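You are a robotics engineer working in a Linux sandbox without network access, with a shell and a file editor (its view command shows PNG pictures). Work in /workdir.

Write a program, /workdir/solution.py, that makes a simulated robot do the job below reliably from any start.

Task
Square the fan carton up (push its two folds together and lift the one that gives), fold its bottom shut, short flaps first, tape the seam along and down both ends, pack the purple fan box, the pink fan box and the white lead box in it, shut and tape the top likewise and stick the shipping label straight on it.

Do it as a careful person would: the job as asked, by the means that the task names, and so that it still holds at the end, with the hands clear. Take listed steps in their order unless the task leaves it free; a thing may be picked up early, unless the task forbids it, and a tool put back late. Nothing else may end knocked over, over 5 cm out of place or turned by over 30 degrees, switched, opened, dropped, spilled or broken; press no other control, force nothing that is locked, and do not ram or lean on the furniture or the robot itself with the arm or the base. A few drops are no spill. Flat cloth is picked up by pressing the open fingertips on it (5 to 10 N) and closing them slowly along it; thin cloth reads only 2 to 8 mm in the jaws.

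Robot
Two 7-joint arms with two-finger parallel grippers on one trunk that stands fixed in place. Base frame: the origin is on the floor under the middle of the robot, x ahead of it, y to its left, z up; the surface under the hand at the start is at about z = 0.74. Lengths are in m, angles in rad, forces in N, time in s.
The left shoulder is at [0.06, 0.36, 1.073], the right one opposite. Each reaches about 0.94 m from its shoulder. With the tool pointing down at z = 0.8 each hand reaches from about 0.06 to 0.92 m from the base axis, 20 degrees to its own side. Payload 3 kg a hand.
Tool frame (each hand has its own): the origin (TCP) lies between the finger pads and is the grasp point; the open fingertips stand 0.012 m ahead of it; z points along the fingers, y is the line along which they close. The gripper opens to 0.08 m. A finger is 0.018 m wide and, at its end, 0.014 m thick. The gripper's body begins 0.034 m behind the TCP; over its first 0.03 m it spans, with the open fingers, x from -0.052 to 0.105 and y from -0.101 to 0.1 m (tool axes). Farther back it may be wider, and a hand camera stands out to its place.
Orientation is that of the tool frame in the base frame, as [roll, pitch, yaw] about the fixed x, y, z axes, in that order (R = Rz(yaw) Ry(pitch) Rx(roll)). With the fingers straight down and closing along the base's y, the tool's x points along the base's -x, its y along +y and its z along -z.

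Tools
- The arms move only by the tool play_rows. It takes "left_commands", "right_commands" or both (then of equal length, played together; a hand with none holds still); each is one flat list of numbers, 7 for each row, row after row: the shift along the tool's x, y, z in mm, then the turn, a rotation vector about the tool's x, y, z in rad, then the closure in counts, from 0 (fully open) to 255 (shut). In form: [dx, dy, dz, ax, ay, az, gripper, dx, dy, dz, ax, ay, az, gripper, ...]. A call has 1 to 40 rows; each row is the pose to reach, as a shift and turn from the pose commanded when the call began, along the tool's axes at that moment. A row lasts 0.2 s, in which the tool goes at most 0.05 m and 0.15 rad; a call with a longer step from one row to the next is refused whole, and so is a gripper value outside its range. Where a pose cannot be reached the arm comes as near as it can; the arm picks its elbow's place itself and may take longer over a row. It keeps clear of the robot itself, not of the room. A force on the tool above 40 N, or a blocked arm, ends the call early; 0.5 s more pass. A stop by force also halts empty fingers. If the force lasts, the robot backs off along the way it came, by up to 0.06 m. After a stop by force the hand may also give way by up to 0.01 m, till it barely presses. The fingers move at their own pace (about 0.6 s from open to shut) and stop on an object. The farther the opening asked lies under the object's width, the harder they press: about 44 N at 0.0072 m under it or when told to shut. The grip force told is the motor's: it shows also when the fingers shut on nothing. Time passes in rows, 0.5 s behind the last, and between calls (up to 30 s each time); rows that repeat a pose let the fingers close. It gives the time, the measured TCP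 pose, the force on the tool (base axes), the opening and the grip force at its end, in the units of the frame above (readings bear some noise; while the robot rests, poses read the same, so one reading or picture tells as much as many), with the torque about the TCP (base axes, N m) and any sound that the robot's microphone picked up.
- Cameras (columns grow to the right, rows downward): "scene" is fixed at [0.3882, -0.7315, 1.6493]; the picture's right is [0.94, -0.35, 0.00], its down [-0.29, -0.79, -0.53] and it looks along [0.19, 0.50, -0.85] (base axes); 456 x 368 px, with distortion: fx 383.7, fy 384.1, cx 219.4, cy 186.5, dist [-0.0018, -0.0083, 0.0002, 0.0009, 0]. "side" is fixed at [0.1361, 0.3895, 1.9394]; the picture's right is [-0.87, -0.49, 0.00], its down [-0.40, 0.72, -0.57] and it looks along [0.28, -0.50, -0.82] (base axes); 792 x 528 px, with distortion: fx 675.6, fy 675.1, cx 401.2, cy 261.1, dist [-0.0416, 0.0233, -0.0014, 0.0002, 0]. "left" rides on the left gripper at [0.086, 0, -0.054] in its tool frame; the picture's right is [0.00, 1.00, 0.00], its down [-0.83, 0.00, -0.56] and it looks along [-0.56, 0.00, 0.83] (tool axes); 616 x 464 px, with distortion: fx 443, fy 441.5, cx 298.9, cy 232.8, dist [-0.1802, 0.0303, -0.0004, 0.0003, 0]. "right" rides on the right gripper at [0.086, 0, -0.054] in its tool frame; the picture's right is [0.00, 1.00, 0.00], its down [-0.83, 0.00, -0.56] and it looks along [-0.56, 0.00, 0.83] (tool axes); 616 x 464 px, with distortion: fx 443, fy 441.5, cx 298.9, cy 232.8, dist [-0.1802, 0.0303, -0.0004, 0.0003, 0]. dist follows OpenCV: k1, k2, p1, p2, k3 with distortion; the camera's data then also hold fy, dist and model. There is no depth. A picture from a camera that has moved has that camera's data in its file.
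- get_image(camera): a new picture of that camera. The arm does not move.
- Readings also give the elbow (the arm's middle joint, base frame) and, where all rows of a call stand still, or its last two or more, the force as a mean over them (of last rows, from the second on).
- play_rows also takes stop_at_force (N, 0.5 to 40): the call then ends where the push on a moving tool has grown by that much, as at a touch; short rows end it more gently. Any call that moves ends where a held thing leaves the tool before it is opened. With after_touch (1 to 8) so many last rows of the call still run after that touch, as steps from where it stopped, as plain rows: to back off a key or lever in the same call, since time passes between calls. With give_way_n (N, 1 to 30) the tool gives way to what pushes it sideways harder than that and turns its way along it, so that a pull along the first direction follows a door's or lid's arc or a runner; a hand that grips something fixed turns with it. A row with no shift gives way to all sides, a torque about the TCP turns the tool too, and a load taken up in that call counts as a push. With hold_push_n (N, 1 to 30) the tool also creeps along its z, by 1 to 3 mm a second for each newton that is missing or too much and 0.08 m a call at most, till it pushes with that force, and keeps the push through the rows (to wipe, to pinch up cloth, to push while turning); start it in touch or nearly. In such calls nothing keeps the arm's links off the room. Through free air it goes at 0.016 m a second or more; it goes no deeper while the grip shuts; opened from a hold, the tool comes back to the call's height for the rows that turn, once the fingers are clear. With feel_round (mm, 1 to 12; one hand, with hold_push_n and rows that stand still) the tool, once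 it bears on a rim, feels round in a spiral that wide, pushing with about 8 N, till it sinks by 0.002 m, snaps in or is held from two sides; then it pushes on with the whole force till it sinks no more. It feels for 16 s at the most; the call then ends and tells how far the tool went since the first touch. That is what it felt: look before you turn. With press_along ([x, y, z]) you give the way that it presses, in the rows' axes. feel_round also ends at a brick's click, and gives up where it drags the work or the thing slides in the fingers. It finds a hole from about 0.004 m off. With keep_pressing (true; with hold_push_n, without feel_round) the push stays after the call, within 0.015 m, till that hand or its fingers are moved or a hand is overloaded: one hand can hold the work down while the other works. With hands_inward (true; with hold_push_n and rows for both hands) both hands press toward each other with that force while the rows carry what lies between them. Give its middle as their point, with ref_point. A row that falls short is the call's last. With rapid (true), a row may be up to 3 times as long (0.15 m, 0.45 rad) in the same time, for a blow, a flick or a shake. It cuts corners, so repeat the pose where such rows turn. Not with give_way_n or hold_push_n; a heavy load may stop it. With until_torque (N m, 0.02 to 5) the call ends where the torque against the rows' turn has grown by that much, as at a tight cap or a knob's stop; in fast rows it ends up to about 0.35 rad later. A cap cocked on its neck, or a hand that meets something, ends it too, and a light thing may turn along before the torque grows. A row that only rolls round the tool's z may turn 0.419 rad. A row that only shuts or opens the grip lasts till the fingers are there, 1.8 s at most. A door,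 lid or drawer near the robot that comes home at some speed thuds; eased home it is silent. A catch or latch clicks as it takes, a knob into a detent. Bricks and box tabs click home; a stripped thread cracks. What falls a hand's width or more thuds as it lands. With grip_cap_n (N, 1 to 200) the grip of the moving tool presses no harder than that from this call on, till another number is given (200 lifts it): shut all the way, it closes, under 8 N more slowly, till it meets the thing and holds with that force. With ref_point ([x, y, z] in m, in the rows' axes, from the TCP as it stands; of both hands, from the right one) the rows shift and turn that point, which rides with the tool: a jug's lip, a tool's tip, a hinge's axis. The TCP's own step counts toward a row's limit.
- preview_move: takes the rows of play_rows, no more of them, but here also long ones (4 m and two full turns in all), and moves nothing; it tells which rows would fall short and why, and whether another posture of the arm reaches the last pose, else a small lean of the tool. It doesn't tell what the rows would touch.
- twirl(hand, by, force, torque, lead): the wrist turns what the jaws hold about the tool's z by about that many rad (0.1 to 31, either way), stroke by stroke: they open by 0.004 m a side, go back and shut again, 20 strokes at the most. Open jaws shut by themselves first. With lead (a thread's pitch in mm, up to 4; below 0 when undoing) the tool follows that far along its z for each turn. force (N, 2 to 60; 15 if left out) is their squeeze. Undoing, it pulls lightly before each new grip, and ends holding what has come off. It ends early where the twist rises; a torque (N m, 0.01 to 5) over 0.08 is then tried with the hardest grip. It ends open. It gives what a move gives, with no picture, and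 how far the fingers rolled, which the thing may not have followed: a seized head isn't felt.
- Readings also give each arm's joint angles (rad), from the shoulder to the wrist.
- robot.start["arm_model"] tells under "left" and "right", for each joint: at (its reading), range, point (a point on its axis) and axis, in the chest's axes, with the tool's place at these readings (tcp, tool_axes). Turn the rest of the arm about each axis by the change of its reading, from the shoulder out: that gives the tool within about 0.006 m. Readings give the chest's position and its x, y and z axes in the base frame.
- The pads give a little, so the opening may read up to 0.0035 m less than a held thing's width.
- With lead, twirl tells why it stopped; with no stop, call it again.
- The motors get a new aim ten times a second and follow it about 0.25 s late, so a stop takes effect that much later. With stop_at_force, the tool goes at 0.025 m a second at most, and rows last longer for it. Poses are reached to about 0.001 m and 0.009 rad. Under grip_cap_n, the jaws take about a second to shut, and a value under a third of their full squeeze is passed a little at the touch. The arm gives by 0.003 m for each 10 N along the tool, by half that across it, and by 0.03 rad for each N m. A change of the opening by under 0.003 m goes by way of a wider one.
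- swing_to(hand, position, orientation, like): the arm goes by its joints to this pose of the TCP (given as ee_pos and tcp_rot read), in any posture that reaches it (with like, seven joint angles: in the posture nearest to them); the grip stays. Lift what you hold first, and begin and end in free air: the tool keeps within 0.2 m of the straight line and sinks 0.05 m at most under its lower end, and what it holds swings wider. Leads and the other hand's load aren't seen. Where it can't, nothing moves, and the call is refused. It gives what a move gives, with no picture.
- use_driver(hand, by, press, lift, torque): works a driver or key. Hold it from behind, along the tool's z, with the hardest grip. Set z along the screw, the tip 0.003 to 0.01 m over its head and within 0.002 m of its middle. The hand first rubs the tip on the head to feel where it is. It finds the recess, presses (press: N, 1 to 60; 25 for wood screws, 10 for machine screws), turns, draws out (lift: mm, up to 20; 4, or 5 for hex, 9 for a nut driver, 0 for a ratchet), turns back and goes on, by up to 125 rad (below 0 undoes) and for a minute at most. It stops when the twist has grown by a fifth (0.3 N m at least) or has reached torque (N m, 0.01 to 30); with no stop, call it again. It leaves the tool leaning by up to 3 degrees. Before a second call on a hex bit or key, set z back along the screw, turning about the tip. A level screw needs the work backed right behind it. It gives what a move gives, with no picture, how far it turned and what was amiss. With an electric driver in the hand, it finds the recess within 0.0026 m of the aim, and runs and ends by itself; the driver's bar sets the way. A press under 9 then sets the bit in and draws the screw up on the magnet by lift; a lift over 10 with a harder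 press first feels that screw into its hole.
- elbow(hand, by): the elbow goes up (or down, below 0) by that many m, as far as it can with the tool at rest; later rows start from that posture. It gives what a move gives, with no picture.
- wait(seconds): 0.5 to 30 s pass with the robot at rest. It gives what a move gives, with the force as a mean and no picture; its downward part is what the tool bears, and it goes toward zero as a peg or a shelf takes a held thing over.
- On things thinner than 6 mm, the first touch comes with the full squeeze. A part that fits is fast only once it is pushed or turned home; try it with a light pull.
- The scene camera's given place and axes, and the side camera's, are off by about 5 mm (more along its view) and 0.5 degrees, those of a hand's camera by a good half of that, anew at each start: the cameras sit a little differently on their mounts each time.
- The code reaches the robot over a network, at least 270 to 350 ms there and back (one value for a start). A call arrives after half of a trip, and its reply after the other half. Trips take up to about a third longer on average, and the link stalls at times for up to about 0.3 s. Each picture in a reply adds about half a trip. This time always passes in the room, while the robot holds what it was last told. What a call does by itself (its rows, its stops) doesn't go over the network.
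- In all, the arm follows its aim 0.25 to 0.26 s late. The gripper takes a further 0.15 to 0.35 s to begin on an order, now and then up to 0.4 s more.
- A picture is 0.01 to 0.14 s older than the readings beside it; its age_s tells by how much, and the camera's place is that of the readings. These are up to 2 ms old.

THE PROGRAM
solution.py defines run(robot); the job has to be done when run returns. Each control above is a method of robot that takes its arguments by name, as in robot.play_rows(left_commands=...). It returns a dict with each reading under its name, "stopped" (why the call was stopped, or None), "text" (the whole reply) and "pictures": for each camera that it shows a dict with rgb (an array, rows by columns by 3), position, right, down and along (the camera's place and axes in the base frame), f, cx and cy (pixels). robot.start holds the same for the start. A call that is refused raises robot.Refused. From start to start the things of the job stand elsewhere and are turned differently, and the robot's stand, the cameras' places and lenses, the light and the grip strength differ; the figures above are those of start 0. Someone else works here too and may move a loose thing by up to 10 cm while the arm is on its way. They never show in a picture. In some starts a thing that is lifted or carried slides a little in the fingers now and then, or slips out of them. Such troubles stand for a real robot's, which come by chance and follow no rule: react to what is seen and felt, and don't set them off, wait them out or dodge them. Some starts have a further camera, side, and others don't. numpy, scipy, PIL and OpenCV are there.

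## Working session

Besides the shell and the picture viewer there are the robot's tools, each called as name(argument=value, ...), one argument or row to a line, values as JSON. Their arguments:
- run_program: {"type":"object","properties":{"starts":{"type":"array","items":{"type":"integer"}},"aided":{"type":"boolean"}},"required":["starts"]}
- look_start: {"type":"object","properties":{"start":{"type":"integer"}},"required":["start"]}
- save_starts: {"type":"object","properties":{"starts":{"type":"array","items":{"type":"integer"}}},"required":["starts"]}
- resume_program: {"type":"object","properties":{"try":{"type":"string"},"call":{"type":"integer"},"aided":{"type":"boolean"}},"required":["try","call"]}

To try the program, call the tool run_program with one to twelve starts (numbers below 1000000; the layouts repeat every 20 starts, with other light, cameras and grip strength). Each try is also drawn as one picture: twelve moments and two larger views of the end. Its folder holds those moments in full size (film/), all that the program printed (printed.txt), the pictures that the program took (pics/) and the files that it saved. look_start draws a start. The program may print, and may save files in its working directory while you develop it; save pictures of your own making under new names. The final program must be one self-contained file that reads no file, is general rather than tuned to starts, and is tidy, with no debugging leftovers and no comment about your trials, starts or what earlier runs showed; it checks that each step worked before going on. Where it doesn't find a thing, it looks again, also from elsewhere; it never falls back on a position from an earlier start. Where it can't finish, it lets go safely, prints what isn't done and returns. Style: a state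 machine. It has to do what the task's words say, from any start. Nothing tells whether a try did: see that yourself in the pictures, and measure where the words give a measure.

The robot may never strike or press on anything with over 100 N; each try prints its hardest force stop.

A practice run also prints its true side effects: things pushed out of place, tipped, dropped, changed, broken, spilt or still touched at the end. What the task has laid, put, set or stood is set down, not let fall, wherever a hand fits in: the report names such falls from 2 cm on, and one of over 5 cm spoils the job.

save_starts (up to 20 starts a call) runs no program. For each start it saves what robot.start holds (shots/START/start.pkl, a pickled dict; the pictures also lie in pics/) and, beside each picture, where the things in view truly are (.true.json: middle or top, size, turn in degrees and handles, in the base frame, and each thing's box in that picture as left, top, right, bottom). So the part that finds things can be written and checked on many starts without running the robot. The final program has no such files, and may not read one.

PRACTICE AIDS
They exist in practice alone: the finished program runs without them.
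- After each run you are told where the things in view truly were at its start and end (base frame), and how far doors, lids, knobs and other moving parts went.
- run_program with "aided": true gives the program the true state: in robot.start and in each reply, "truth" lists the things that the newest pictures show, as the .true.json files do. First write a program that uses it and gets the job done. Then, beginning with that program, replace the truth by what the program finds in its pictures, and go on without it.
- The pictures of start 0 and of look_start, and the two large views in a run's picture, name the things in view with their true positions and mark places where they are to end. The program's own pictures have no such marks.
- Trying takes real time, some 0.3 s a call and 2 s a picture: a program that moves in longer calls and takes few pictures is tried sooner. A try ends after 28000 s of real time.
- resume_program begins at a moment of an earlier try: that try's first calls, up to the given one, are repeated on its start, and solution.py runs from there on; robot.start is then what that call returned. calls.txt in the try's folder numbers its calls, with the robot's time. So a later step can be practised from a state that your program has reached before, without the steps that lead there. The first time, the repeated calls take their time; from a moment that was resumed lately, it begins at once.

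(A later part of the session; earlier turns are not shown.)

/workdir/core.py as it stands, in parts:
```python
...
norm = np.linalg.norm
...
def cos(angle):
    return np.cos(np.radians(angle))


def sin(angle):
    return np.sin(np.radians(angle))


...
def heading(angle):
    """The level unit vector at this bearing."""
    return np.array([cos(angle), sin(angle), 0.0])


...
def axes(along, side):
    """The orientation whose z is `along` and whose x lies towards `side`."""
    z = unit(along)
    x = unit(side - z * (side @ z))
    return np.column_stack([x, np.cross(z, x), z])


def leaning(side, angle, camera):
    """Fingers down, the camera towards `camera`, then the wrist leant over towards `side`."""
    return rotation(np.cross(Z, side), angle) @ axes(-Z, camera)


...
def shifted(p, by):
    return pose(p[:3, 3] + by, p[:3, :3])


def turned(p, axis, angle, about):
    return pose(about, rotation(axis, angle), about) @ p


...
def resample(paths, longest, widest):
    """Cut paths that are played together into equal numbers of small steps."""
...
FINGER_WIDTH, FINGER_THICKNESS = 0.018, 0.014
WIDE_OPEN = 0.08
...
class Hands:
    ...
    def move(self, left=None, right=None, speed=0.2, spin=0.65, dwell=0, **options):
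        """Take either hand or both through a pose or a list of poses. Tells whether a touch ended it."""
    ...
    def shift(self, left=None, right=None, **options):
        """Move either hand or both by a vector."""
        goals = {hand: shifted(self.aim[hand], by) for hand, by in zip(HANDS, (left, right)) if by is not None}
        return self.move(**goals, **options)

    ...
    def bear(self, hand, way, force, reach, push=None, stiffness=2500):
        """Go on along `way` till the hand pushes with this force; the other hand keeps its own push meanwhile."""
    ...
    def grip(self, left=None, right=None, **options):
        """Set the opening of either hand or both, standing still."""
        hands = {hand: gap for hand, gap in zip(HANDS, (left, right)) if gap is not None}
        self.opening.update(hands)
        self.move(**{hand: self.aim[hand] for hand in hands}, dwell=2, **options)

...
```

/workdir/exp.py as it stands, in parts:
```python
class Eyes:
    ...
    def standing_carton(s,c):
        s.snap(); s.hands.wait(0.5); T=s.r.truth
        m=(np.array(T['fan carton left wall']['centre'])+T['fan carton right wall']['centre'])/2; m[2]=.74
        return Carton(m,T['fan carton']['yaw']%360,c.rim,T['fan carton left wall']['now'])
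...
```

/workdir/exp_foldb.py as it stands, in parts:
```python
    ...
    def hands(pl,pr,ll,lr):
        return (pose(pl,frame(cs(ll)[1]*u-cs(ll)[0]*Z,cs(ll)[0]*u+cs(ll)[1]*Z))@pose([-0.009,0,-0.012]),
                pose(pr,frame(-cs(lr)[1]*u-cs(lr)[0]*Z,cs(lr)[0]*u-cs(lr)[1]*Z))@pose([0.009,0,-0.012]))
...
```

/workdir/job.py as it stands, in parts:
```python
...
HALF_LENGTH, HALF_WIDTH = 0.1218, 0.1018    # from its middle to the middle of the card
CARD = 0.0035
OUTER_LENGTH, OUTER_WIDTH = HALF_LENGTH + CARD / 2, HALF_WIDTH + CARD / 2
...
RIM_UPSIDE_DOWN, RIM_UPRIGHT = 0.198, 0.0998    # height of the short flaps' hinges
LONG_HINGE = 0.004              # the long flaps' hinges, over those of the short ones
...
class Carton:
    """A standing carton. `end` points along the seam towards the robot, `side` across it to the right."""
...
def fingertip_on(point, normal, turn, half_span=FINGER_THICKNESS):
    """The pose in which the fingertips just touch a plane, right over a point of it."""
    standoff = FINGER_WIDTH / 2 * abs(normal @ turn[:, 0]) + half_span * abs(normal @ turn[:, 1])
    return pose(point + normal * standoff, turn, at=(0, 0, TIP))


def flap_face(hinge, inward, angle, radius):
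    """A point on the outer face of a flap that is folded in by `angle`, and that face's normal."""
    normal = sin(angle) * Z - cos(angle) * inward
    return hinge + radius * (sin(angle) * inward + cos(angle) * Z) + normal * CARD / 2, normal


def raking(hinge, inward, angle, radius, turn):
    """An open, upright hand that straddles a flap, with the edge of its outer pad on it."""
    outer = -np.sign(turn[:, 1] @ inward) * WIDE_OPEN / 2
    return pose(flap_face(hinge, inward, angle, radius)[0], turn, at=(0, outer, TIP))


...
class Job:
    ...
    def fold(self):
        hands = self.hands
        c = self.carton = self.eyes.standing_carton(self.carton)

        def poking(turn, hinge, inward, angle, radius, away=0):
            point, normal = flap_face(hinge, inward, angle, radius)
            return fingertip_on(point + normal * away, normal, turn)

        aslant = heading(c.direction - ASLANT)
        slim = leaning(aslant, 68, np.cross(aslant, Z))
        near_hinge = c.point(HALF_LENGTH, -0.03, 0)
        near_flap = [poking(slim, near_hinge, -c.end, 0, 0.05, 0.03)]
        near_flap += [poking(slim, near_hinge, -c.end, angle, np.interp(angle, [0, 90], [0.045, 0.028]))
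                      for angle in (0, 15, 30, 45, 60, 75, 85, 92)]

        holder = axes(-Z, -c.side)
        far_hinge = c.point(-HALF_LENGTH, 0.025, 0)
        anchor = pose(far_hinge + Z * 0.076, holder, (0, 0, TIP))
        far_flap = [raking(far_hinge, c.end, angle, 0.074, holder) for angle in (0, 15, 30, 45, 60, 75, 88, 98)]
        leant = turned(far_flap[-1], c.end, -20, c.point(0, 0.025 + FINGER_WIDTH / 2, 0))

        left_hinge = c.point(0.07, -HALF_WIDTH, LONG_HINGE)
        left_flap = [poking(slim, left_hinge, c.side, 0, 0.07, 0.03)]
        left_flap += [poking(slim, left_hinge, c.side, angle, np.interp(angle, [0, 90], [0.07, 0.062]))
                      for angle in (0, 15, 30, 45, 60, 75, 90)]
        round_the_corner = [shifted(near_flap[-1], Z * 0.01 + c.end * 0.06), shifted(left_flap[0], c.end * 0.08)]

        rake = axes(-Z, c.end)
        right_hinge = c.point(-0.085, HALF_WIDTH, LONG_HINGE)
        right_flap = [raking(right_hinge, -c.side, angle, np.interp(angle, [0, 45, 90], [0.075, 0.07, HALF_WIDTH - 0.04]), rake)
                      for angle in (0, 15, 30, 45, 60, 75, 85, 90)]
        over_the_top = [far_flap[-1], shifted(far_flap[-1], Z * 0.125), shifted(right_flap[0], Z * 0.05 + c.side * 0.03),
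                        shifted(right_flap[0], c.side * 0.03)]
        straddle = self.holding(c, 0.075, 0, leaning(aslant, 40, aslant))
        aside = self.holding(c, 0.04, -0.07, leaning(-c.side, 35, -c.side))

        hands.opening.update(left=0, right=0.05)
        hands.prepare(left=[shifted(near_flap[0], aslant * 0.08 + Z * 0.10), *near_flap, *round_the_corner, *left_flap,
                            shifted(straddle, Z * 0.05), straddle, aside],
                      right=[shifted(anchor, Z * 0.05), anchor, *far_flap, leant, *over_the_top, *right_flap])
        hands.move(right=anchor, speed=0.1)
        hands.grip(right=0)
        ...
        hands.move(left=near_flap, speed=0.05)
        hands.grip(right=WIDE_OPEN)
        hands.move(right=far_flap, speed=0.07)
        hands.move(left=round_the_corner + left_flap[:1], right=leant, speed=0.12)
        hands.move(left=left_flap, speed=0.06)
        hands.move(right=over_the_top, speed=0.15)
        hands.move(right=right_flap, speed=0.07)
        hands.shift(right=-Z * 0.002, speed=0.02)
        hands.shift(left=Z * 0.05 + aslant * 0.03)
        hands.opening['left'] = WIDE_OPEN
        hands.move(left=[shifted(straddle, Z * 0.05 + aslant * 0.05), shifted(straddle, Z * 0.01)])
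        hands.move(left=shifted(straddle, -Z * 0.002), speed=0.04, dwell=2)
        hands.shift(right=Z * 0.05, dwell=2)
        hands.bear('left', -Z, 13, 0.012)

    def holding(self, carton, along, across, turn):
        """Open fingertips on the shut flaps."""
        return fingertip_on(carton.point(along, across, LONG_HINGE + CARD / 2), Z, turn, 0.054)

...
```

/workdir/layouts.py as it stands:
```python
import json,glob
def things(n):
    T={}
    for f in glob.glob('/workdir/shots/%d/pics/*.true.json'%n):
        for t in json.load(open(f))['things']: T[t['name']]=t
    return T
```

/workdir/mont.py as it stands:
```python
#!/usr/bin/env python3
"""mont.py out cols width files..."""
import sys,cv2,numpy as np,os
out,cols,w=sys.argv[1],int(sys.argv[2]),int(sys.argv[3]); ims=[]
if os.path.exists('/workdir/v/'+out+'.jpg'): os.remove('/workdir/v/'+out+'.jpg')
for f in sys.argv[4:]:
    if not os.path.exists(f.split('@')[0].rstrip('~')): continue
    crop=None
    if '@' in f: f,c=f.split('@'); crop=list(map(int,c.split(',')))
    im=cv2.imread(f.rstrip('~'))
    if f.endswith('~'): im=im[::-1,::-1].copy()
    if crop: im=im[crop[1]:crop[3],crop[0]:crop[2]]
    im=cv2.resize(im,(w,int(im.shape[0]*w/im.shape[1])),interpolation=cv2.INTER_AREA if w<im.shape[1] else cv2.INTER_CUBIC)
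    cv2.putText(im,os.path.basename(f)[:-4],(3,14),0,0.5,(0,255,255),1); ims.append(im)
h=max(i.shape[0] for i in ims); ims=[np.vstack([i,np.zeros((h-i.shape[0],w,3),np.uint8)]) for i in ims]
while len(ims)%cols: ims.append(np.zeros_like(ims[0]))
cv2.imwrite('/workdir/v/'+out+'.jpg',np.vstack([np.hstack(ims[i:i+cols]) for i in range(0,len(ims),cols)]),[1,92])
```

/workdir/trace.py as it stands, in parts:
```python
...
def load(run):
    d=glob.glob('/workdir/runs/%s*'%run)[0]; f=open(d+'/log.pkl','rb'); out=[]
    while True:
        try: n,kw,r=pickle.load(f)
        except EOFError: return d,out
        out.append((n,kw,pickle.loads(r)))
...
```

View /workdir/v/a.jpg

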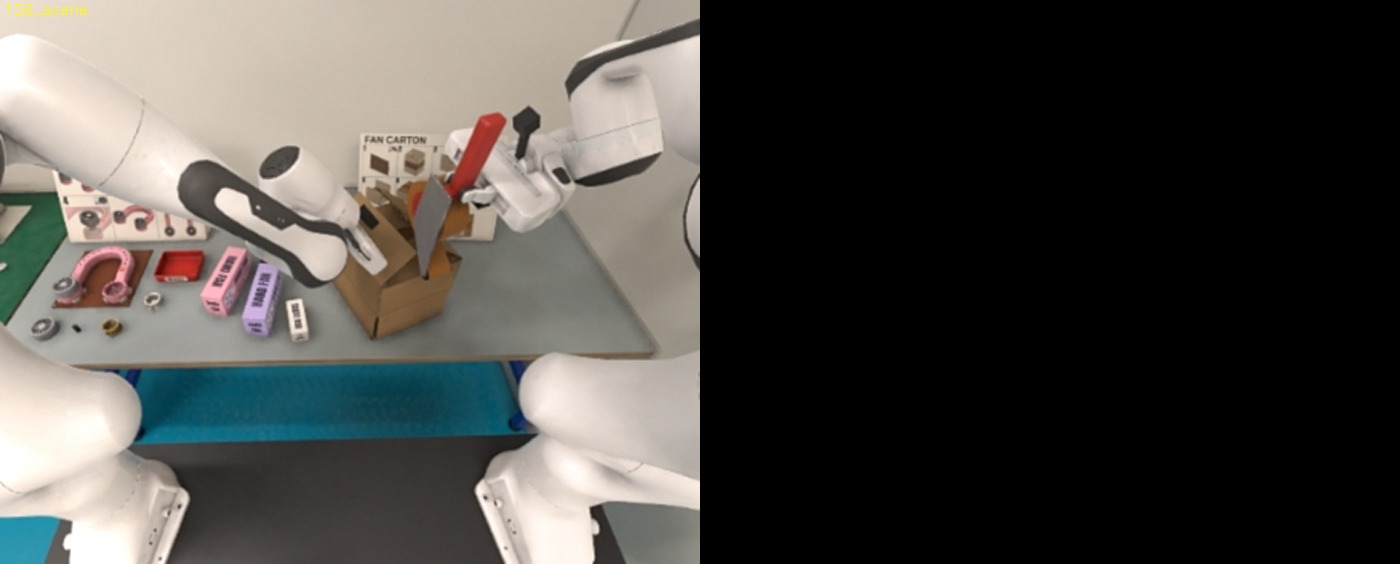

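```bash
cd /workdir && R=runs/033_start6; ./mont.py a 3 500 $R/pics/069_side.png@200,100,600,400 $R/pics/135_side.png@200,100,600,400 $R/pics/149_side.png@200,100,600,400 $R/film/06_138s.png $R/film/07_166s.png $R/film/09_231s.png; python3 - <<'E'
import trace as t
for r in('030','032','033'):
    d,L=t.load(r)
    print(r,[(i,[l for l in x[2]['text'].split('\n') if 'heard' in l]) for i,x in enumerate(L) if isinstance(x[2],dict) and 'heard' in x[2].get('text','')])
E
python3 trace.py 030 64 82 x m | sed 's/^\([0-9]*\) [^|]*|/\1/' | sed 's/L F[^R]*R/R/' | cut -c1-150;  python3 trace.py 033 60 76 x m | sed 's/^\([0-9]*\) [^|]*|/\1/' | sed 's/L F[^R]*R/R/'| cut -c1-150; cat roller.py
```

```text
030 [(74, ['heard: rip']), (75, ['heard: rip']), (79, ['heard: rip']), (81, ['heard: rip']), (82, ['heard: rip, rip']), (87, ['heard: rip, rip']), (88, ['heard: rip, rip, rip']), (94, ['heard: rip'])]
032 [(74, ['heard: rip']), (75, ['heard: rip']), (79, ['heard: rip']), (81, ['heard: rip']), (82, ['heard: rip, rip']), (87, ['heard: rip, rip']), (88, ['heard: rip, rip, rip']), (95, ['heard: rip']), (97, ['heard: rip']), (99, ['heard: rip']), (111, ['heard: snap'])]
033 []
64 R F-0,0,-4 g22 400,-269,1350 M-0.03,0.07,0.01 | bbf=88 btf=5 fbf=87 lbf=90 lw=89 rbf=90 c487,-43,891/-156/90 
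65 R F0,-0,-4 g22 695,-51,1175 M-0.08,0.05,-0.03 
67 R F-0,0,-4 g22 695,-51,1175 M-0.02,0.09,0.03 | bbf=89 btf=5 fbf=88 lbf=90 lw=89 rbf=90 c487,-43,891/-156/90 
68 R F-0,0,-4 g22 695,-51,1175 M-0.02,0.08,-0.02 | bbf=90 btf=5 fbf=90 lbf=90 lw=89 rbf=90 c487,-43,891/-156/90 
69 R F-1,-0,-5 g22 695,-51,1175 M-0.04,0.09,-0.01 
70 R F-0,0,-4 g22 685,-63,1067 M-0.05,0.07,0.00 
71 R F1,0,-2 g22 680,-66,1067 M0.06,-0.16,-0.02 
72 R F3,2,-4 g22 677,-68,1068 M0.27,-0.49,-0.06 
73 R F5,2,-5 g22 676,-68,1067 M0.27,-0.62,-0.04 
74 R F4,2,-4 g22 677,-69,1098 M0.21,-0.62,-0.04 | bbf=90 btf=5 fbf=90 lbf=90 lw=89 rbf=90 c487,-44,892/-156/90 !!heard: rip
75 R F2,1,-3 g22 676,-68,1129 M0.14,-0.30,-0.02 | bbf=90 btf=5 fbf=90 lbf=90 lw=89 rbf=90 c487,-43,891/-156/90 !!heard: rip
76 R F0,-0,-5 g22 673,-70,1138 M-0.07,0.06,0.00 
77 R F1,-0,-4 g22 666,-74,1141 M-0.08,0.09,0.01 
78 R F0,1,-3 g22 666,-74,1138 M-0.04,0.06,0.00 
79 R F2,0,5 g22 666,-73,1138 M-0.11,0.18,-0.02 !!heard: rip
81 R F1,1,6 g22 631,-89,1138 M-0.11,0.16,0.02 !!heard: rip
82 R F1,1,4 g22 576,-115,1138 M-0.09,0.14,0.02 !!heard: rip, rip
60 R F0,0,-3 g22 701,-53,1163 M-0.07,0.08,-0.01 | bbf=90 fbf=90 ftf=-8 lbf=90 lw=88 rbf=90 c502,-54,891/-154/90 
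61 R F-1,-1,-3 g22 700,-55,1066 M-0.03,0.05,0.02 
62 R F-0,0,-4 g22 694,-58,1066 M-0.03,0.05,-0.03 
63 R F1,-0,-4 g22 694,-58,1066 M-0.07,0.05,0.01 
64 R F0,0,-4 g22 690,-60,1065 M0.01,-0.08,0.02 
65 R F4,1,-4 g22 686,-61,1066 M0.22,-0.49,0.03 
66 R F4,3,-4 g22 685,-62,1066 M0.31,-0.66,0.07 
67 R F4,1,-4 g22 685,-63,1086 M0.28,-0.65,0.10 
68 R F5,2,-4 g22 684,-62,1086 M0.26,-0.75,0.07 
69 R F4,1,-4 g22 684,-63,1108 M0.28,-0.69,0.09 
70 R F-1,-1,-4 g22 681,-64,1138 M-0.05,0.03,0.00 
71 R F-0,0,-5 g22 673,-68,1139 M-0.02,0.08,0.00 
72 R F1,-0,-2 g22 673,-68,1136 M-0.08,0.11,0.00 
73 R F1,-0,6 g22 673,-67,1136 M-0.19,0.14,0.01 
74 R F-0,0,4 g22 628,-89,1136 M-0.14,0.14,-0.03 
75 R F1,-0,6 g22 629,-88,1135 M-0.22,0.29,-0.03 
76 R F0,0,7 g22 585,-110,1135 M-0.13,0.23,-0.02 
import sys
from trace import load
exec(open('core.py').read()+open('job.py').read())
d,L=load(sys.argv[1]); c=Carton([.528,-.136,.74],204.5,RIM_UPSIDE_DOWN); B=np.array([c.end,c.side,Z])
for i in range(int(sys.argv[2]),min(len(L),int(sys.argv[3])+1)):
    n,kw,r=L[i]
    if n!='play_rows' or 'right_commands' not in kw: continue
    T=pose(r['right_ee_pos'],Rotation.from_euler('xyz',r['right_tcp_rot']).as_matrix()); G=T@inv(GUN_GRIP)
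    p=B@(G[:3,3]-c.point(0,0,LONG_HINGE+CARD/2))*1000; F=B@(np.array(r['right_force'])+4*Z); M=B@r['right_moment']
    print(i,'roller',p.round(1),'lean %.1f'%np.degrees(np.arcsin(G[:3,0]@c.end)),'F',F.round(0),'M',M.round(2),[l for l in r['text'].split('\n') if 'heard' in l])
```

View /workdir/v/a.jpg

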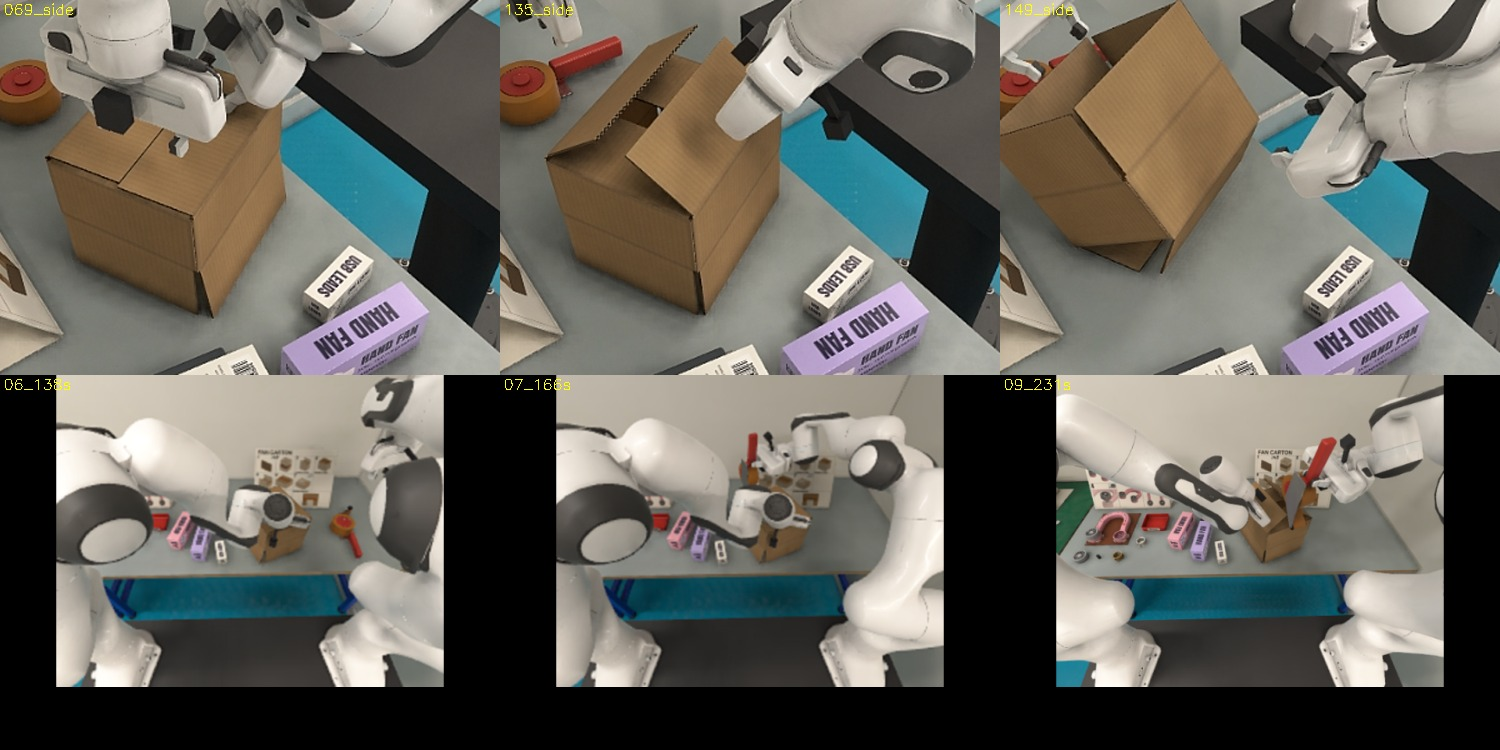

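```bash
cd /workdir && cat fake.py fakejob.py | cut -c1-240
```

```text
"""offline kinematic check:  python3 fake.py [layouts]"""
import pickle,sys,json,os
for f in ('core.py','job.py','layouts.py'): exec(open('/workdir/'+f).read())
np.set_printoptions(precision=2,suppress=True,linewidth=170)
def boxpts(x,y,z,n=(2,5,3)): return np.array([[a,b,c] for a in np.linspace(*x,n[0]) for b in np.linspace(*y,n[1]) for c in np.linspace(*z,n[2])])/1000
HANDP=np.vstack([boxpts((-20,20),(-102,102),(-35,-100),(2,9,3)),boxpts((-52,-28),(-15,15),(-44,-85),(2,2,2)),np.array([[x,y,z] for x,z in((93,-48),(110,-70),(93,-84),(76,-62),(55,-80)) for y in(-13,13)])/1000])
GUNP=np.array([[-107+55*cos(a),60+55*sin(a),z] for a in range(0,360,30) for z in(-27,27)]+[[13*cos(a),13*sin(a),z] for a in range(0,360,90) for z in(-27,27)]+[[-297,33,0],[-240,33,0]])/1000
def spheres(arm,q,gap,gun):
    p,R,P,A=arm.chain(q[None]); p,R,P,A=p[0],R[0],P[0],A[0]
    f=np.array([[x,s*(gap/2+t),z] for x in(-.009,.009) for s in(-1,1) for t,z in((.014,.012),(.026,-.025))])
    H=np.vstack([HANDP,f]+([(inv(GUN_GRIP)@np.c_[GUNP,np.ones(len(GUNP))].T).T[:,:3]] if gun else []))@R.T+p
    d=A[4]*np.sign(A[4]@(P[3]-P[4]))
    L=[P[0]+(P[2]-P[0])*s for s in(.5,.75,1)]+[P[3]]+[P[4]+d*s for s in(.38,.3,.22,.14,.07,0)]+[p-R[:,2]*s for s in(.14,.2,.24)]
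    r=[.065]*4+[.06]*6+[.046,.05,.045]
    return np.vstack([L,H]),np.r_[r,np.zeros(len(H))],len(L)
def boxdist(P,c,yaw,size):
    d=np.abs((P-c)@axes(Z,heading(yaw)))-np.array(size)/2
    return norm(np.maximum(d,0),axis=1)+np.minimum(d.max(1),0)
class Fake:
    class Refused(Exception): pass
    def __init__(s,n):
        s.start=pickle.load(open('/workdir/shots/%d/start.pkl'%n,'rb')); s.T=T=layout(n); s.arms={h:Arm(s.start,h) for h in HANDS}
        s.q={h:np.array(s.start[h+'_joint angles']) for h in HANDS}; s.gap={h:.08 for h in HANDS}; s.cmd={h:s.fk(h) for h in HANDS}
        s.obs={k:(np.array(t['centre']),t['yaw'],t['size']) for k,t in T.items() if isinstance(t,dict) and 'size' in t and 'centre' in t and k not in('fan carton','leaflet','shipping label') and t['size'][2]<0.2}
        e=T['edge']; s.obs['table']=(np.array([e+.4,0,.715]),0,(.8,2,.05)); s.obs['wall']=(np.array([.5,T['red tape gun']['centre'][1]-.27-.5,1]),0,(3,1,3))
        for k in range(3): s.obs['leaflet%d'%k]=(np.array([T['leaf']+.1+k*.035,0,.74+.044*(k+1)]),0,(.2,2,.088*(k+1)))
        s.gun=False; s.reset(); s.time=0; s.job=None; s.skip=set()
    def reset(s): s.w={}
    def note(s,k,v,what):
        if v<s.w.get(k,(9,))[0]: s.w[k]=(v,what)
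    def fk(s,h): p,R,_,_=s.arms[h].chain(s.q[h][None]); return pose(p[0],R[0])
    def check(s,hands,tag=''):
        S={h:spheres(s.arms[h],s.q[h],s.gap[h],s.gun and h=='right') for h in HANDS}
        for h in hands:
            a=s.arms[h]; m=np.minimum(s.q[h]-a.low,a.high-s.q[h]); s.note(h[0]+'J',m.min(),'j%d'%(m.argmin()+1)+tag)
            P,r,nl=S[h]
            for k,o in s.obs.items():
                if k in s.skip or (k=='red tape gun' and s.gun): continue
                d=boxdist(P,*o)-r
                if k=='table': d=d[:nl+len(HANDP)]
                i=d.argmin(); s.note(h[0]+'C',d[i],k.split()[0]+(':link%d'%i if i<nl else ':hand')+tag)
            c=getattr(s.job,'carton',None)
            if c is not None:
                top=c.rim+(FLAP if getattr(s,'open',True) else .01); n=len(P) if tag else nl-3
                d=boxdist(P[:n],c.middle+Z*top/2,c.direction,(.247,.207,top))-r[:n]; s.note(h[0]+'C',d.min(),'carton:%d'%d.argmin()+tag)
        if s.gun:
            a=s.arms['right']; _,_,P,A=a.chain(s.q['right'][None]); tip=(s.fk('right')@[.115,0,0,1])[:3]
            s.note('rC',min(off_segment(tip,a.shoulder,P[0,2]),off_segment(tip,a.shoulder-.085*A[0,1],a.shoulder+.085*A[0,1]))-.085,'handle'+tag)
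        nl=S['left'][2]
        for h,o in (HANDS,HANDS[::-1]):
            P,r,_=S[h]; d=norm(P[:,None]-S[o][0][:nl],axis=2)-r[:,None]-S[o][1][:nl]; i,j=np.unravel_index(d.argmin(),d.shape); s.note('AA',d.min(),'%s%d/%d'%(h[0],i,j)+tag)
            T=s.fk(o); Q=(P-T[:3,3])@T[:3,:3]
            for nm,c,z in (('body',(0,0,-.0675),(.04,.204,.065)),('back',(-.04,0,-.065),(.024,.03,.041)),('cam',(.093,0,-.066),(.034,.026,.036)),('fing',(0,0,-.012),(.018,s.gap[o]+.04,.047))):
                d=boxdist(Q,np.array(c),0,z)-r; s.note('HH',d.min(),'%s%d/%s'%(h[0],d.argmin(),nm)+tag)
    def reply(s,stopped=None,text=''):
        r={'stopped':stopped,'text':text,'t':s.time}
        for h in HANDS:
            T=s.cmd[h]; r.update({h+'_ee_pos':T[:3,3],h+'_tcp_rot':Rotation.from_matrix(T[:3,:3]).as_euler('xyz'),h+'_force':[0,0,0],h+'_moment':[0,0,0],h+'_finger_gap':s.gap[h],h+'_joint angles':s.q[h]})
        return r
    def play_rows(s,stop_at_force=None,**kw):
        rows={h:np.reshape(kw[h+'_commands'],(-1,7)) for h in HANDS if h+'_commands' in kw}; base=dict(s.cmd); n=len(next(iter(rows.values())))
        if stop_at_force: n=(n+1)//2
        for k in range(n):
            for h,R in rows.items():
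                s.cmd[h]=base[h]@pose(R[k,:3]/1000,Rotation.from_rotvec(R[k,3:6]).as_matrix()); s.gap[h]=.08*(1-R[k,6]/255)
                q,e,_,_=s.arms[h].solve(s.q[h][None],s.cmd[h],4); s.q[h]=q[0]; s.note(h[0]+'E',-e[0],str(s.cmd[h][:3,3]))
            if k%2==0 or k==n-1: s.check(rows)
        s.time+=n*.2+.9
        return s.reply(*(('touch','as much as was asked') if stop_at_force else ()))
    def wait(s,seconds): s.time+=seconds; return s.reply()
    def swing_to(s,hand,position,orientation,like):
        q0=s.q[hand]; s.cmd[hand]=pose(position,Rotation.from_euler('xyz',orientation).as_matrix())
        for t in np.linspace(0,1,9): s.q[hand]=q0+(np.array(like)-q0)*t; s.check([hand],'~')
        if os.environ.get('V'): print('      swing',hand,np.array(like))
        s.time+=4; return s.reply()
    def report(s):
        o=[]
        for k,lim in(('lE',-.002),('rE',-.002),('lJ',.15),('rJ',.15),('lC',.012),('rC',.012),('AA',.03),('HH',.015)):
            if k in s.w and s.w[k][0]<lim: o.append('%s %.3f %s'%(k,*s.w[k]))
        s.reset(); return '; '.join(o)
def layout(n):
    T=things(n); x=json.load(open('/workdir/extra.json')).get(str(n),{}) if os.path.exists('/workdir/extra.json') else {}
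    for k,v in x.items(): T.setdefault(k,v)
    if 'fan carton' not in T: T['fan carton']=dict(centre=[.55,-.25,.742],yaw=-90)
    c=np.array(T['fan carton']['centre']); u=heading(T['fan carton']['yaw'])
    if 'red tape gun' not in T: T['red tape gun']=dict(centre=list(c+u*.43+Z*.027),yaw=0,size=[.31,.128,.058])
    if 'label feeder' not in T: L=T['shipping label']; T['label feeder']=dict(centre=list(np.array(L['centre'])+.026*heading(L['yaw']+90)-Z*.038),yaw=L['yaw'],size=[.12,.118,.075])
    if 'edge' not in T: T['edge']=T['red scrap tray']['centre'][0]-.29 if 'red scrap tray' in T else T['leaflet']['centre'][0]-.527 if 'leaflet' in T else T['label feeder']['centre'][0]-.34
    T['leaf']=T['leaflet']['centre'][0]-.097 if 'leaflet' in T else T['edge']+.42
    return T
exec(open('/workdir/fakejob.py').read())
def require(*a): pass
class Eyes:
    def __init__(s,robot,hands): s.r=robot; s.hands=hands
    def standing_carton(s,c): return c
    def gun(s):
        g=s.r.T['red tape gun']; return np.array(g['centre'])+.035*heading(g['yaw'])+.009*heading(g['yaw']+90),g['yaw']
    def box(s,name):
        t=s.r.T[name+(' lead box' if name=='white' else ' fan box')]; return np.array([*t['centre'][:2],.74]),t['yaw']+90
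Hands.bear=lambda s,*a,**k:0.0
def corners(c,yaw,a,b): return np.array([c+heading(yaw)*a/2*i+heading(yaw+90)*b/2*j for i in np.linspace(-1,1,9) for j in np.linspace(-1,1,9)])
DIR=float(os.environ.get('DIR',195))
def setup(j,T):
    c=np.array(T['fan carton']['centre']); c[2]=.74; u=heading(T['fan carton']['yaw']); j.flat=(c,u)
    P=np.vstack([corners(np.array(T[k]['centre'])*[1,1,0],T[k]['yaw'],*T[k]['size'][:2]) for k in('purple fan box','pink fan box','white lead box','label feeder','shipping label')])
    x=np.clip(.52,T['edge']+.135,T['edge']+.22); y=-.1; DIR=float(os.environ.get('DIR',np.interp(x,[.42,.52,.58,.64],[220,205,192,182])))
    while boxdist(P,np.array([x,y,0]),DIR,(.247,.207,1)).min()<.035: y-=.005
    j.station=Carton([x,y,.74],DIR,RIM_UPSIDE_DOWN)
    j.packing_place=Carton([x,y-.02,.74],DIR,RIM_UPRIGHT)
    j.first_spot=(np.array([T['edge']+.17,min(y,c[1]-.04),.74]),heading(-92))
def one(n):
    r=Fake(n); j=r.job=Job(r); setup(j,r.T); out='%2d st %s d%.2f'%(n,j.station.middle[:2],norm((j.station.middle-r.arms['left'].shoulder)[:2]))
    for ph in os.environ.get('PH','stand_up square fold fetch_gun tape return_gun turn_over purple pink white').split():
        if ph!='stand_up' and not hasattr(j,'carton'): j.carton=j.station
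        r.skip={'red tape gun'} if 'gun' in ph else set()
        if ph in BOXES:
            j.carton=j.packing_place; r.open=True; r.obs.pop(ph+(' lead box' if ph=='white' else ' fan box'))
        try: j.pack(ph,dict(purple=-1,pink=1,white=0)[ph]) if ph in BOXES else getattr(j,ph)()
        except Trouble as e: out+='\n     %s TROUBLE %s'%(ph,e)
        if ph=='fetch_gun': r.gun=True
        if ph=='return_gun': r.gun=False
        if ph=='fold': r.open=False
        w=r.report()
        if w: out+='\n     %s: %s'%(ph,w)
    return out
if __name__=='__main__':
    from multiprocessing import Pool
    with Pool(2) as p:
        for o in p.imap(one,[int(a) for a in sys.argv[1:]] or range(20)): print(o)
```

```bash
cd /workdir && cat > clear.py <<'E'
exec(open('core.py').read()+open('job.py').read())
def box(x0,x1,y0,y1,z0,z1,s=5):
    g=np.stack(np.meshgrid(*[np.linspace(a,b,max(2,int(abs(b-a)/s)+1)) for a,b in((x0,x1),(y0,y1),(z0,z1))],indexing='ij'),-1)
    m=np.ones(g.shape[:3],bool); m[1:-1,1:-1,1:-1]=0; return g[m]/1000
PARTS=dict(body=box(-20,20,-102,102,-100,-35),back=box(-52,-28,-15,15,-85,-44),cam=box(76,110,-13,13,-83,-48),
  link=np.array([[44*cos(a),44*sin(a),z] for a in range(0,360,15) for z in range(-170,-105,10)])/1000)
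def finger(gap,sign): return np.array([[x,sign*(gap/2*1000+t),z] for z in(12,6,0,-6,-12,-18,-25,-34) for x in(-9,0,9) for t in(0,np.interp(z,[-25,-8,12],[26,15,14]))])/1000
def pts(T,P): return P@T[:3,:3].T+T[:3,3]
def dbox(P,c,R,h):
    q=np.abs((P-c)@R)-h; return (norm(np.maximum(q,0),axis=1)+np.minimum(q.max(1),0)).min()
def panels(c,ang):
    B=np.array([c.end,c.side,Z]).T; out={'walls':(c.point(0,0,-c.rim/2+.002),B,np.array([OUTER_LENGTH,OUTER_WIDTH,c.rim/2+.002]))}
    for n,h,inw,L in(('near',c.point(HALF_LENGTH,0,0),-c.end,.098),('far',c.point(-HALF_LENGTH,0,0),c.end,.098),('left',c.point(0,-HALF_WIDTH,LONG_HINGE),c.side,.12),('right',c.point(0,HALF_WIDTH,LONG_HINGE),-c.side,.12)):
        a=ang.get(n,0); d=sin(a)*inw+cos(a)*Z; s=np.cross(Z,inw); out[n]=(h+d*.05,np.array([d,s,np.cross(d,s)]).T,np.array([.05,L,CARD/2]))
    return out
def clearance(T,c,ang):
    return min((round(dbox(pts(T,P),*b)*1000),pn,n) for pn,P in PARTS.items() for n,b in panels(c,ang).items())
def between(A,B):
    from scipy.spatial import cKDTree
    P=np.vstack(list(PARTS.values())); return round(cKDTree(pts(A,P)).query(pts(B,P))[0].min()*1000)
if __name__=='__main__':
    c=Carton([.53,-.13,.74],205,RIM_UPSIDE_DOWN)
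    def poking(turn, hinge, inward, angle, radius, away=0):
        point, normal = flap_face(hinge, inward, angle, radius)
        return fingertip_on(point + normal * away, normal, turn)
    aslant=heading(c.direction-45); slim=lambda l:leaning(aslant,l,np.cross(aslant,Z))
    holder = axes(-Z, -c.side); far_hinge = c.point(-HALF_LENGTH, 0.025, 0)
    R0=raking(far_hinge, c.end, 98, 0.074, holder); R=turned(R0, c.end, -20, c.point(0, 0.025 + FINGER_WIDTH / 2, 0))
    print('near',[clearance(poking(slim(68),c.point(HALF_LENGTH,-.03,0),-c.end,a,np.interp(a,[0,90],[.045,.028])),c,dict(near=a)) for a in(0,30,60,92)])
    for al,l0,l1,r in((.07,68,68,.062),(.09,68,45,.065),(.095,60,45,.07),(.095,55,55,.07),(.10,60,60,.07),(.09,45,45,.07)):
        T=[poking(slim(np.interp(a,[0,90],[l0,l1])),c.point(al,-HALF_WIDTH,LONG_HINGE),c.side,a,r) for a in(0,30,60,75,90)]
        print(al,l0,l1,r,[clearance(t,c,dict(near=92,far=95,left=a)) for t,a in zip(T,(0,30,60,75,90))],between(T[-1],R))
E
python3 clear.py
```

```text
near [(15, 'body', 'near'), (16, 'cam', 'left'), (5, 'body', 'walls'), (-4, 'body', 'walls')]
0.07 68 68 0.062 [(18, 'back', 'left'), (19, 'body', 'walls'), (0, 'body', 'walls'), (-7, 'body', 'walls'), (-13, 'body', 'walls')] 56
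0.09 68 45 0.065 [(22, 'body', 'left'), (34, 'body', 'left'), (25, 'body', 'walls'), (15, 'body', 'walls'), (6, 'body', 'walls')] 40
0.095 60 45 0.07 [(24, 'body', 'left'), (34, 'body', 'left'), (29, 'body', 'walls'), (19, 'body', 'walls'), (10, 'body', 'walls')] 35
0.095 55 55 0.07 [(23, 'body', 'left'), (34, 'body', 'left'), (24, 'body', 'walls'), (12, 'body', 'walls'), (4, 'body', 'walls')] 50
0.1 60 60 0.07 [(27, 'body', 'left'), (38, 'body', 'left'), (22, 'body', 'walls'), (13, 'body', 'walls'), (6, 'body', 'walls')] 59
0.09 45 45 0.07 [(21, 'body', 'left'), (31, 'body', 'left'), (32, 'body', 'walls'), (18, 'body', 'walls'), (6, 'body', 'walls')] 35
```

```bash
cd /workdir && cat > t.py <<'E'
from clear import *
c=Carton([.53,-.13,.74],205,RIM_UPSIDE_DOWN)
def poking(turn, hinge, inward, angle, radius, away=0):
    point, normal = flap_face(hinge, inward, angle, radius)
    return fingertip_on(point + normal * away, normal, turn)
aslant=heading(c.direction-45); slim=lambda l,a=45:leaning(heading(c.direction-a),l,np.cross(heading(c.direction-a),Z))
holder = axes(-Z, -c.side); far_hinge = c.point(-HALF_LENGTH, 0.025, 0)
R0=raking(far_hinge, c.end, 98, 0.074, holder); R=turned(R0, c.end, -20, c.point(0, 0.025 + FINGER_WIDTH / 2, 0))
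for l1,a,r,ac in((68,45,.028,-.03),(60,45,.028,-.03),(55,45,.028,-.03),(60,35,.028,-.03),(50,45,.03,-.03),(55,40,.026,-.03)):
    T=[poking(slim(np.interp(g,[0,90],[68,l1]),a),c.point(HALF_LENGTH,ac,0),-c.end,g,np.interp(g,[0,90],[.045,r])) for g in(0,30,60,92)]
    print('near',l1,a,r,[clearance(t,c,dict(near=g)) for t,g in zip(T,(0,30,60,92))],between(T[-1],R0))
for al,l0,l1,r,asl in((.09,50,40,.075,45),(.08,60,40,.07,45),(.085,65,45,.07,45),(.085,55,40,.07,60),(.08,50,40,.07,70)):
    d=heading(c.direction-asl)
    T=[poking(leaning(d,np.interp(a,[0,90],[l0,l1]),d),c.point(al,-HALF_WIDTH,LONG_HINGE),c.side,a,r) for a in(0,30,60,75,90)]
    print(al,l0,l1,r,asl,[clearance(t,c,dict(near=92,far=95,left=a)) for t,a in zip(T,(0,30,60,75,90))],between(T[-1],R))
for al,l0,l1,r in((.095,60,35,.07),(.095,55,30,.07),(.1,60,38,.066)):
    T=[poking(slim(np.interp(a,[0,90],[l0,l1])),c.point(al,-HALF_WIDTH,LONG_HINGE),c.side,a,r) for a in(0,30,60,75,90)]
    print('slim',al,l0,l1,r,[clearance(t,c,dict(near=92,far=95,left=a)) for t,a in zip(T,(0,30,60,75,90))],between(T[-1],R))
E
python3 t.py | tr -d "'"
```

```text
near 68 45 0.028 [(15, body, near), (16, cam, left), (5, body, walls), (-4, body, walls)] 37
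near 60 45 0.028 [(15, body, near), (15, cam, left), (8, body, walls), (-1, body, walls)] 24
near 55 45 0.028 [(15, body, near), (14, cam, left), (9, body, walls), (1, body, walls)] 16
near 60 35 0.028 [(20, body, near), (17, cam, left), (16, body, walls), (7, body, walls)] 21
near 50 45 0.03 [(15, body, near), (13, cam, left), (10, body, walls), (2, body, walls)] 9
near 55 40 0.026 [(18, body, near), (16, cam, left), (14, body, walls), (7, body, walls)] 16
0.09 50 40 0.075 45 [(22, body, left), (30, body, left), (39, body, left), (34, cam, walls), (26, cam, walls)] 46
0.08 60 40 0.07 45 [(16, body, left), (24, body, left), (34, body, left), (26, cam, walls), (17, cam, walls)] 44
0.085 65 45 0.07 45 [(20, body, left), (29, body, left), (34, body, left), (24, cam, walls), (21, cam, walls)] 51
0.085 55 40 0.07 60 [(24, body, left), (33, body, left), (38, body, left), (27, cam, walls), (16, cam, walls)] 42
0.08 50 40 0.07 70 [(25, body, left), (35, body, left), (39, body, left), (27, cam, left), (16, cam, walls)] 29
slim 0.095 60 35 0.07 [(24, body, left), (32, body, left), (37, body, walls), (27, body, walls), (18, body, walls)] 20
slim 0.095 55 30 0.07 [(23, body, left), (31, body, left), (42, body, left), (32, body, walls), (22, body, walls)] 12
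slim 0.1 60 38 0.066 [(25, body, left), (34, body, left), (37, body, walls), (28, body, walls), (19, body, walls)] 28
```

```bash
cd /workdir && python3 - <<'E'
s=open('job.py').read()
s=s.replace("""        slim = leaning(aslant, 68, np.cross(aslant, Z))
""","""        endwise = heading(c.direction - 37)
        slim = leaning(endwise, 64, np.cross(endwise, Z))
""")
s=s.replace("np.interp(angle, [0, 90], [0.045, 0.028]))","np.interp(angle, [0, 90], [0.045, 0.027]))")
s=s.replace("""        left_hinge = c.point(0.07, -HALF_WIDTH, LONG_HINGE)
        left_flap = [poking(slim, left_hinge, c.side, 0, 0.07, 0.03)]
        left_flap += [poking(slim, left_hinge, c.side, angle, np.interp(angle, [0, 90], [0.07, 0.062]))
                      for angle in (0, 15, 30, 45, 60, 75, 90)]
        round_the_corner = [shifted(near_flap[-1], Z * 0.01 + c.end * 0.06), shifted(left_flap[0], c.end * 0.08)]
""","""        broad = leaning(aslant, 42, aslant)
        left_hinge = c.point(0.09, -HALF_WIDTH, LONG_HINGE)
        left_flap = [poking(broad, left_hinge, c.side, 0, 0.075, 0.03)]
        left_flap += [poking(broad, left_hinge, c.side, angle, 0.075) for angle in (0, 15, 30, 45, 60, 75, 90)]
        round_the_corner = [shifted(near_flap[-1], Z * 0.01 + c.end * 0.06), shifted(left_flap[0], c.end * 0.07)]
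""")
s=s.replace("straddle = self.holding(c, 0.075, 0, leaning(aslant, 40, aslant))","straddle = self.holding(c, 0.075, 0, broad)")
s=s.replace("""        hands.shift(left=Z * 0.05 + aslant * 0.03)
        hands.opening['left'] = WIDE_OPEN
        hands.move(left=[shifted(straddle, Z * 0.05 + aslant * 0.05), shifted(straddle, Z * 0.01)])
""","""        hands.shift(left=Z * 0.02)
        hands.grip(left=WIDE_OPEN)
        hands.move(left=shifted(straddle, Z * 0.012), speed=0.1)
""")
s=s.replace("""        hands.bear('left', -Z, 13, 0.012)
""","""        hands.bear('left', -Z, 13, 0.012)
        self.carton = self.eyes.standing_carton(c)
""")
open('job.py','w').write(s)
E
cat > t.py <<'E'
from clear import *
c=Carton([.53,-.13,.74],205,RIM_UPSIDE_DOWN)
def poking(turn, hinge, inward, angle, radius, away=0):
    point, normal = flap_face(hinge, inward, angle, radius)
    return fingertip_on(point + normal * away, normal, turn)
aslant=heading(c.direction-45);endwise = heading(c.direction - 37); slim = leaning(endwise, 64, np.cross(endwise, Z)); broad = leaning(aslant, 42, aslant)
A=poking(slim,c.point(HALF_LENGTH,-.03,0),-c.end,92,.027); h=c.point(0.09, -HALF_WIDTH, LONG_HINGE); B=poking(broad,h,c.side,0,.075,.03)
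PARTS['fing']=np.vstack([finger(0,1),finger(0,-1)])
print([clearance(p,c,dict(near=92,far=95))[0] for p in resample([[A,shifted(A, Z * 0.01 + c.end * 0.06), shifted(B, c.end * 0.07),B]],.015,.15)[0]])
del PARTS['fing']
print([clearance(poking(broad,h,c.side,a,.075),c,dict(near=92,far=95,left=a)) for a in (0,15,30,60,90)],clearance(A,c,dict(near=92)))
E
python3 t.py; PH=fold OMP_NUM_THREADS=1 python3 -W ignore fake.py 6 0 1 4 13
```

```text
[-1, 1, 7, 19, 31, 35, 26, 19, 23, 25, 26, 26, 28, 36, 45, 53, 43, 35, 30, 30, 30]
[(21, 'body', 'left'), (26, 'body', 'left'), (30, 'body', 'left'), (40, 'body', 'left'), (26, 'cam', 'walls')] (4, 'body', 'walls')
 6 st [ 0.52 -0.1 ] d0.65
 0 st [ 0.52 -0.28] d0.79
     fold: AA 0.002 l11/0
 1 st [ 0.43 -0.1 ] d0.59
 4 st [ 0.48 -0.14] d0.65
13 st [ 0.52 -0.26] d0.77
     fold: AA 0.024 l11/0
```

```bash
cd /workdir && cat layouts.py; python3 - <<'E'
exec(open('layouts.py').read())
import json
for n in range(20):
    T=things(n); f=T.get('label feeder'); l=T.get('shipping label')
    print(n, f and (f['centre'],f['yaw'],f['size']), l and (l['centre'],l['yaw'],l['size']))
T=things(6); print(T['shipping label'],T['label feeder'], list(T))
E
ls pics | head; ls shots/6/pics; sed -n 1,121p lib0.py | grep -n "^def \|^class "
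```

```text
import json,glob
def things(n):
    T={}
    for f in glob.glob('/workdir/shots/%d/pics/*.true.json'%n):
        for t in json.load(open(f))['things']: T[t['name']]=t
    return T
0 None ([0.668, -0.04, 0.815], -90.0, [0.092, 0.114, 0.0])
1 ([0.566, 0.142, 0.777], -84.0, [0.12, 0.118, 0.075]) ([0.54, 0.139, 0.815], -84.0, [0.092, 0.114, 0.0])
2 ([0.747, 0.047, 0.777], -94.0, [0.12, 0.118, 0.075]) ([0.721, 0.049, 0.815], -94.0, [0.092, 0.114, 0.0])
3 ([0.628, -0.014, 0.777], -91.0, [0.12, 0.118, 0.075]) ([0.602, -0.013, 0.815], -91.0, [0.092, 0.114, 0.0])
4 ([0.594, 0.11, 0.777], -90.0, [0.12, 0.118, 0.075]) ([0.568, 0.11, 0.815], -90.0, [0.092, 0.114, 0.0])
5 ([0.594, 0.06, 0.777], -90.0, [0.12, 0.118, 0.075]) ([0.568, 0.06, 0.815], -90.0, [0.092, 0.114, 0.0])
6 ([0.704, 0.132, 0.777], -103.0, [0.12, 0.118, 0.075]) ([0.679, 0.138, 0.815], -103.0, [0.092, 0.114, 0.0])
7 ([0.594, 0.16, 0.777], -90.0, [0.12, 0.118, 0.075]) ([0.568, 0.16, 0.815], -90.0, [0.092, 0.114, 0.0])
8 ([0.654, 0.083, 0.777], -115.0, [0.12, 0.118, 0.075]) ([0.631, 0.094, 0.815], -115.0, [0.092, 0.114, 0.0])
9 None ([0.662, 0.004, 0.815], -89.0, [0.092, 0.114, 0.0])
10 ([0.719, 0.107, 0.777], -78.0, [0.12, 0.118, 0.075]) ([0.693, 0.102, 0.815], -78.0, [0.092, 0.114, 0.0])
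11 ([0.714, 0.102, 0.777], -127.0, [0.12, 0.118, 0.075]) ([0.693, 0.118, 0.815], -127.0, [0.092, 0.114, 0.0])
12 ([0.693, 0.006, 0.777], -90.0, [0.12, 0.118, 0.075]) ([0.667, 0.005, 0.815], -90.0, [0.092, 0.114, 0.0])
13 None ([0.652, -0.024, 0.815], -87.0, [0.092, 0.114, 0.0])
14 ([0.544, 0.06, 0.777], -90.0, [0.12, 0.118, 0.075]) ([0.518, 0.06, 0.815], -90.0, [0.092, 0.114, 0.0])
15 ([0.644, 0.06, 0.777], -90.0, [0.12, 0.118, 0.075]) ([0.618, 0.06, 0.815], -90.0, [0.092, 0.114, 0.0])
16 ([0.74, 0.073, 0.777], -91.0, [0.12, 0.118, 0.075]) ([0.714, 0.074, 0.815], -91.0, [0.092, 0.114, 0.0])
17 None ([0.828, 0.038, 0.815], -94.0, [0.092, 0.114, 0.0])
18 None ([0.759, 0.039, 0.815], -107.0, [0.092, 0.114, 0.0])
19 ([0.574, 0.062, 0.777], -90.0, [0.12, 0.118, 0.075]) ([0.548, 0.062, 0.815], -90.0, [0.092, 0.114, 0.0])
{'name': 'shipping label', 'centre': [0.679, 0.138, 0.815], 'size': [0.092, 0.114, 0.0], 'yaw': -103.0, 'tilt': 0, 'foot_top_z': [0.814, 0.816], 'box': [168, 253, 289, 363]} {'name': 'label feeder', 'centre': [0.704, 0.132, 0.777], 'size': [0.12, 0.118, 0.075], 'yaw': -103.0, 'tilt': 0, 'foot_top_z': [0.74, 0.815], 'box': [153, 234, 296, 379]} ['fan carton', 'purple fan box', 'fan carton inside', 'pink fan box', 'white lead box', 'shipping label', 'fan carton back top flap', 'label feeder', 'leaflet', 'fan carton back wall', 'fan carton front top flap', 'fan carton left top flap', 'new impeller', 'fan carton left wall', 'red scrap tray', 'fan carton back bottom flap']
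000_left.json
000_left.png
000_left.true.json
000_right.json
000_right.png
000_right.true.json
000_scene.json
000_scene.png
000_scene.true.json
000_side.json
000_side.png
000_side.true.json
5:def unit(v):
7:def frame(z,x):
9:def rot(axis,deg): return Rot.from_rotvec(unit(axis)*np.radians(deg)).as_matrix()
10:def pose(p=(0,0,0),R=np.eye(3)):
12:def shifted(T,d):
14:def turned(T,axis,deg,about):
17:def cs(d): return np.cos(np.radians(d)),np.sin(np.radians(d))
18:def delta(A,B): return A[:3,:3].T@(B[:3,3]-A[:3,3]),Rot.from_matrix(A[:3,:3].T@B[:3,:3]).as_rotvec()
19:def between(A,B,s):
23:def counts(gap): return int(round(np.clip(255*(1-gap/0.08),0,255)))
24:class Abort(Exception): pass
25:class Bot:
95:def project(pic,P):
99:def rays(pic,uv):
103:def on_plane(pic,uv,z):
105:def ortho(pic,o,a,b,wa,wb,res,grid=0.02):
118:def loadpic(f):
121:def tip(p,R): return pose(np.array(p)-R[:,2]*0.012,R)
```

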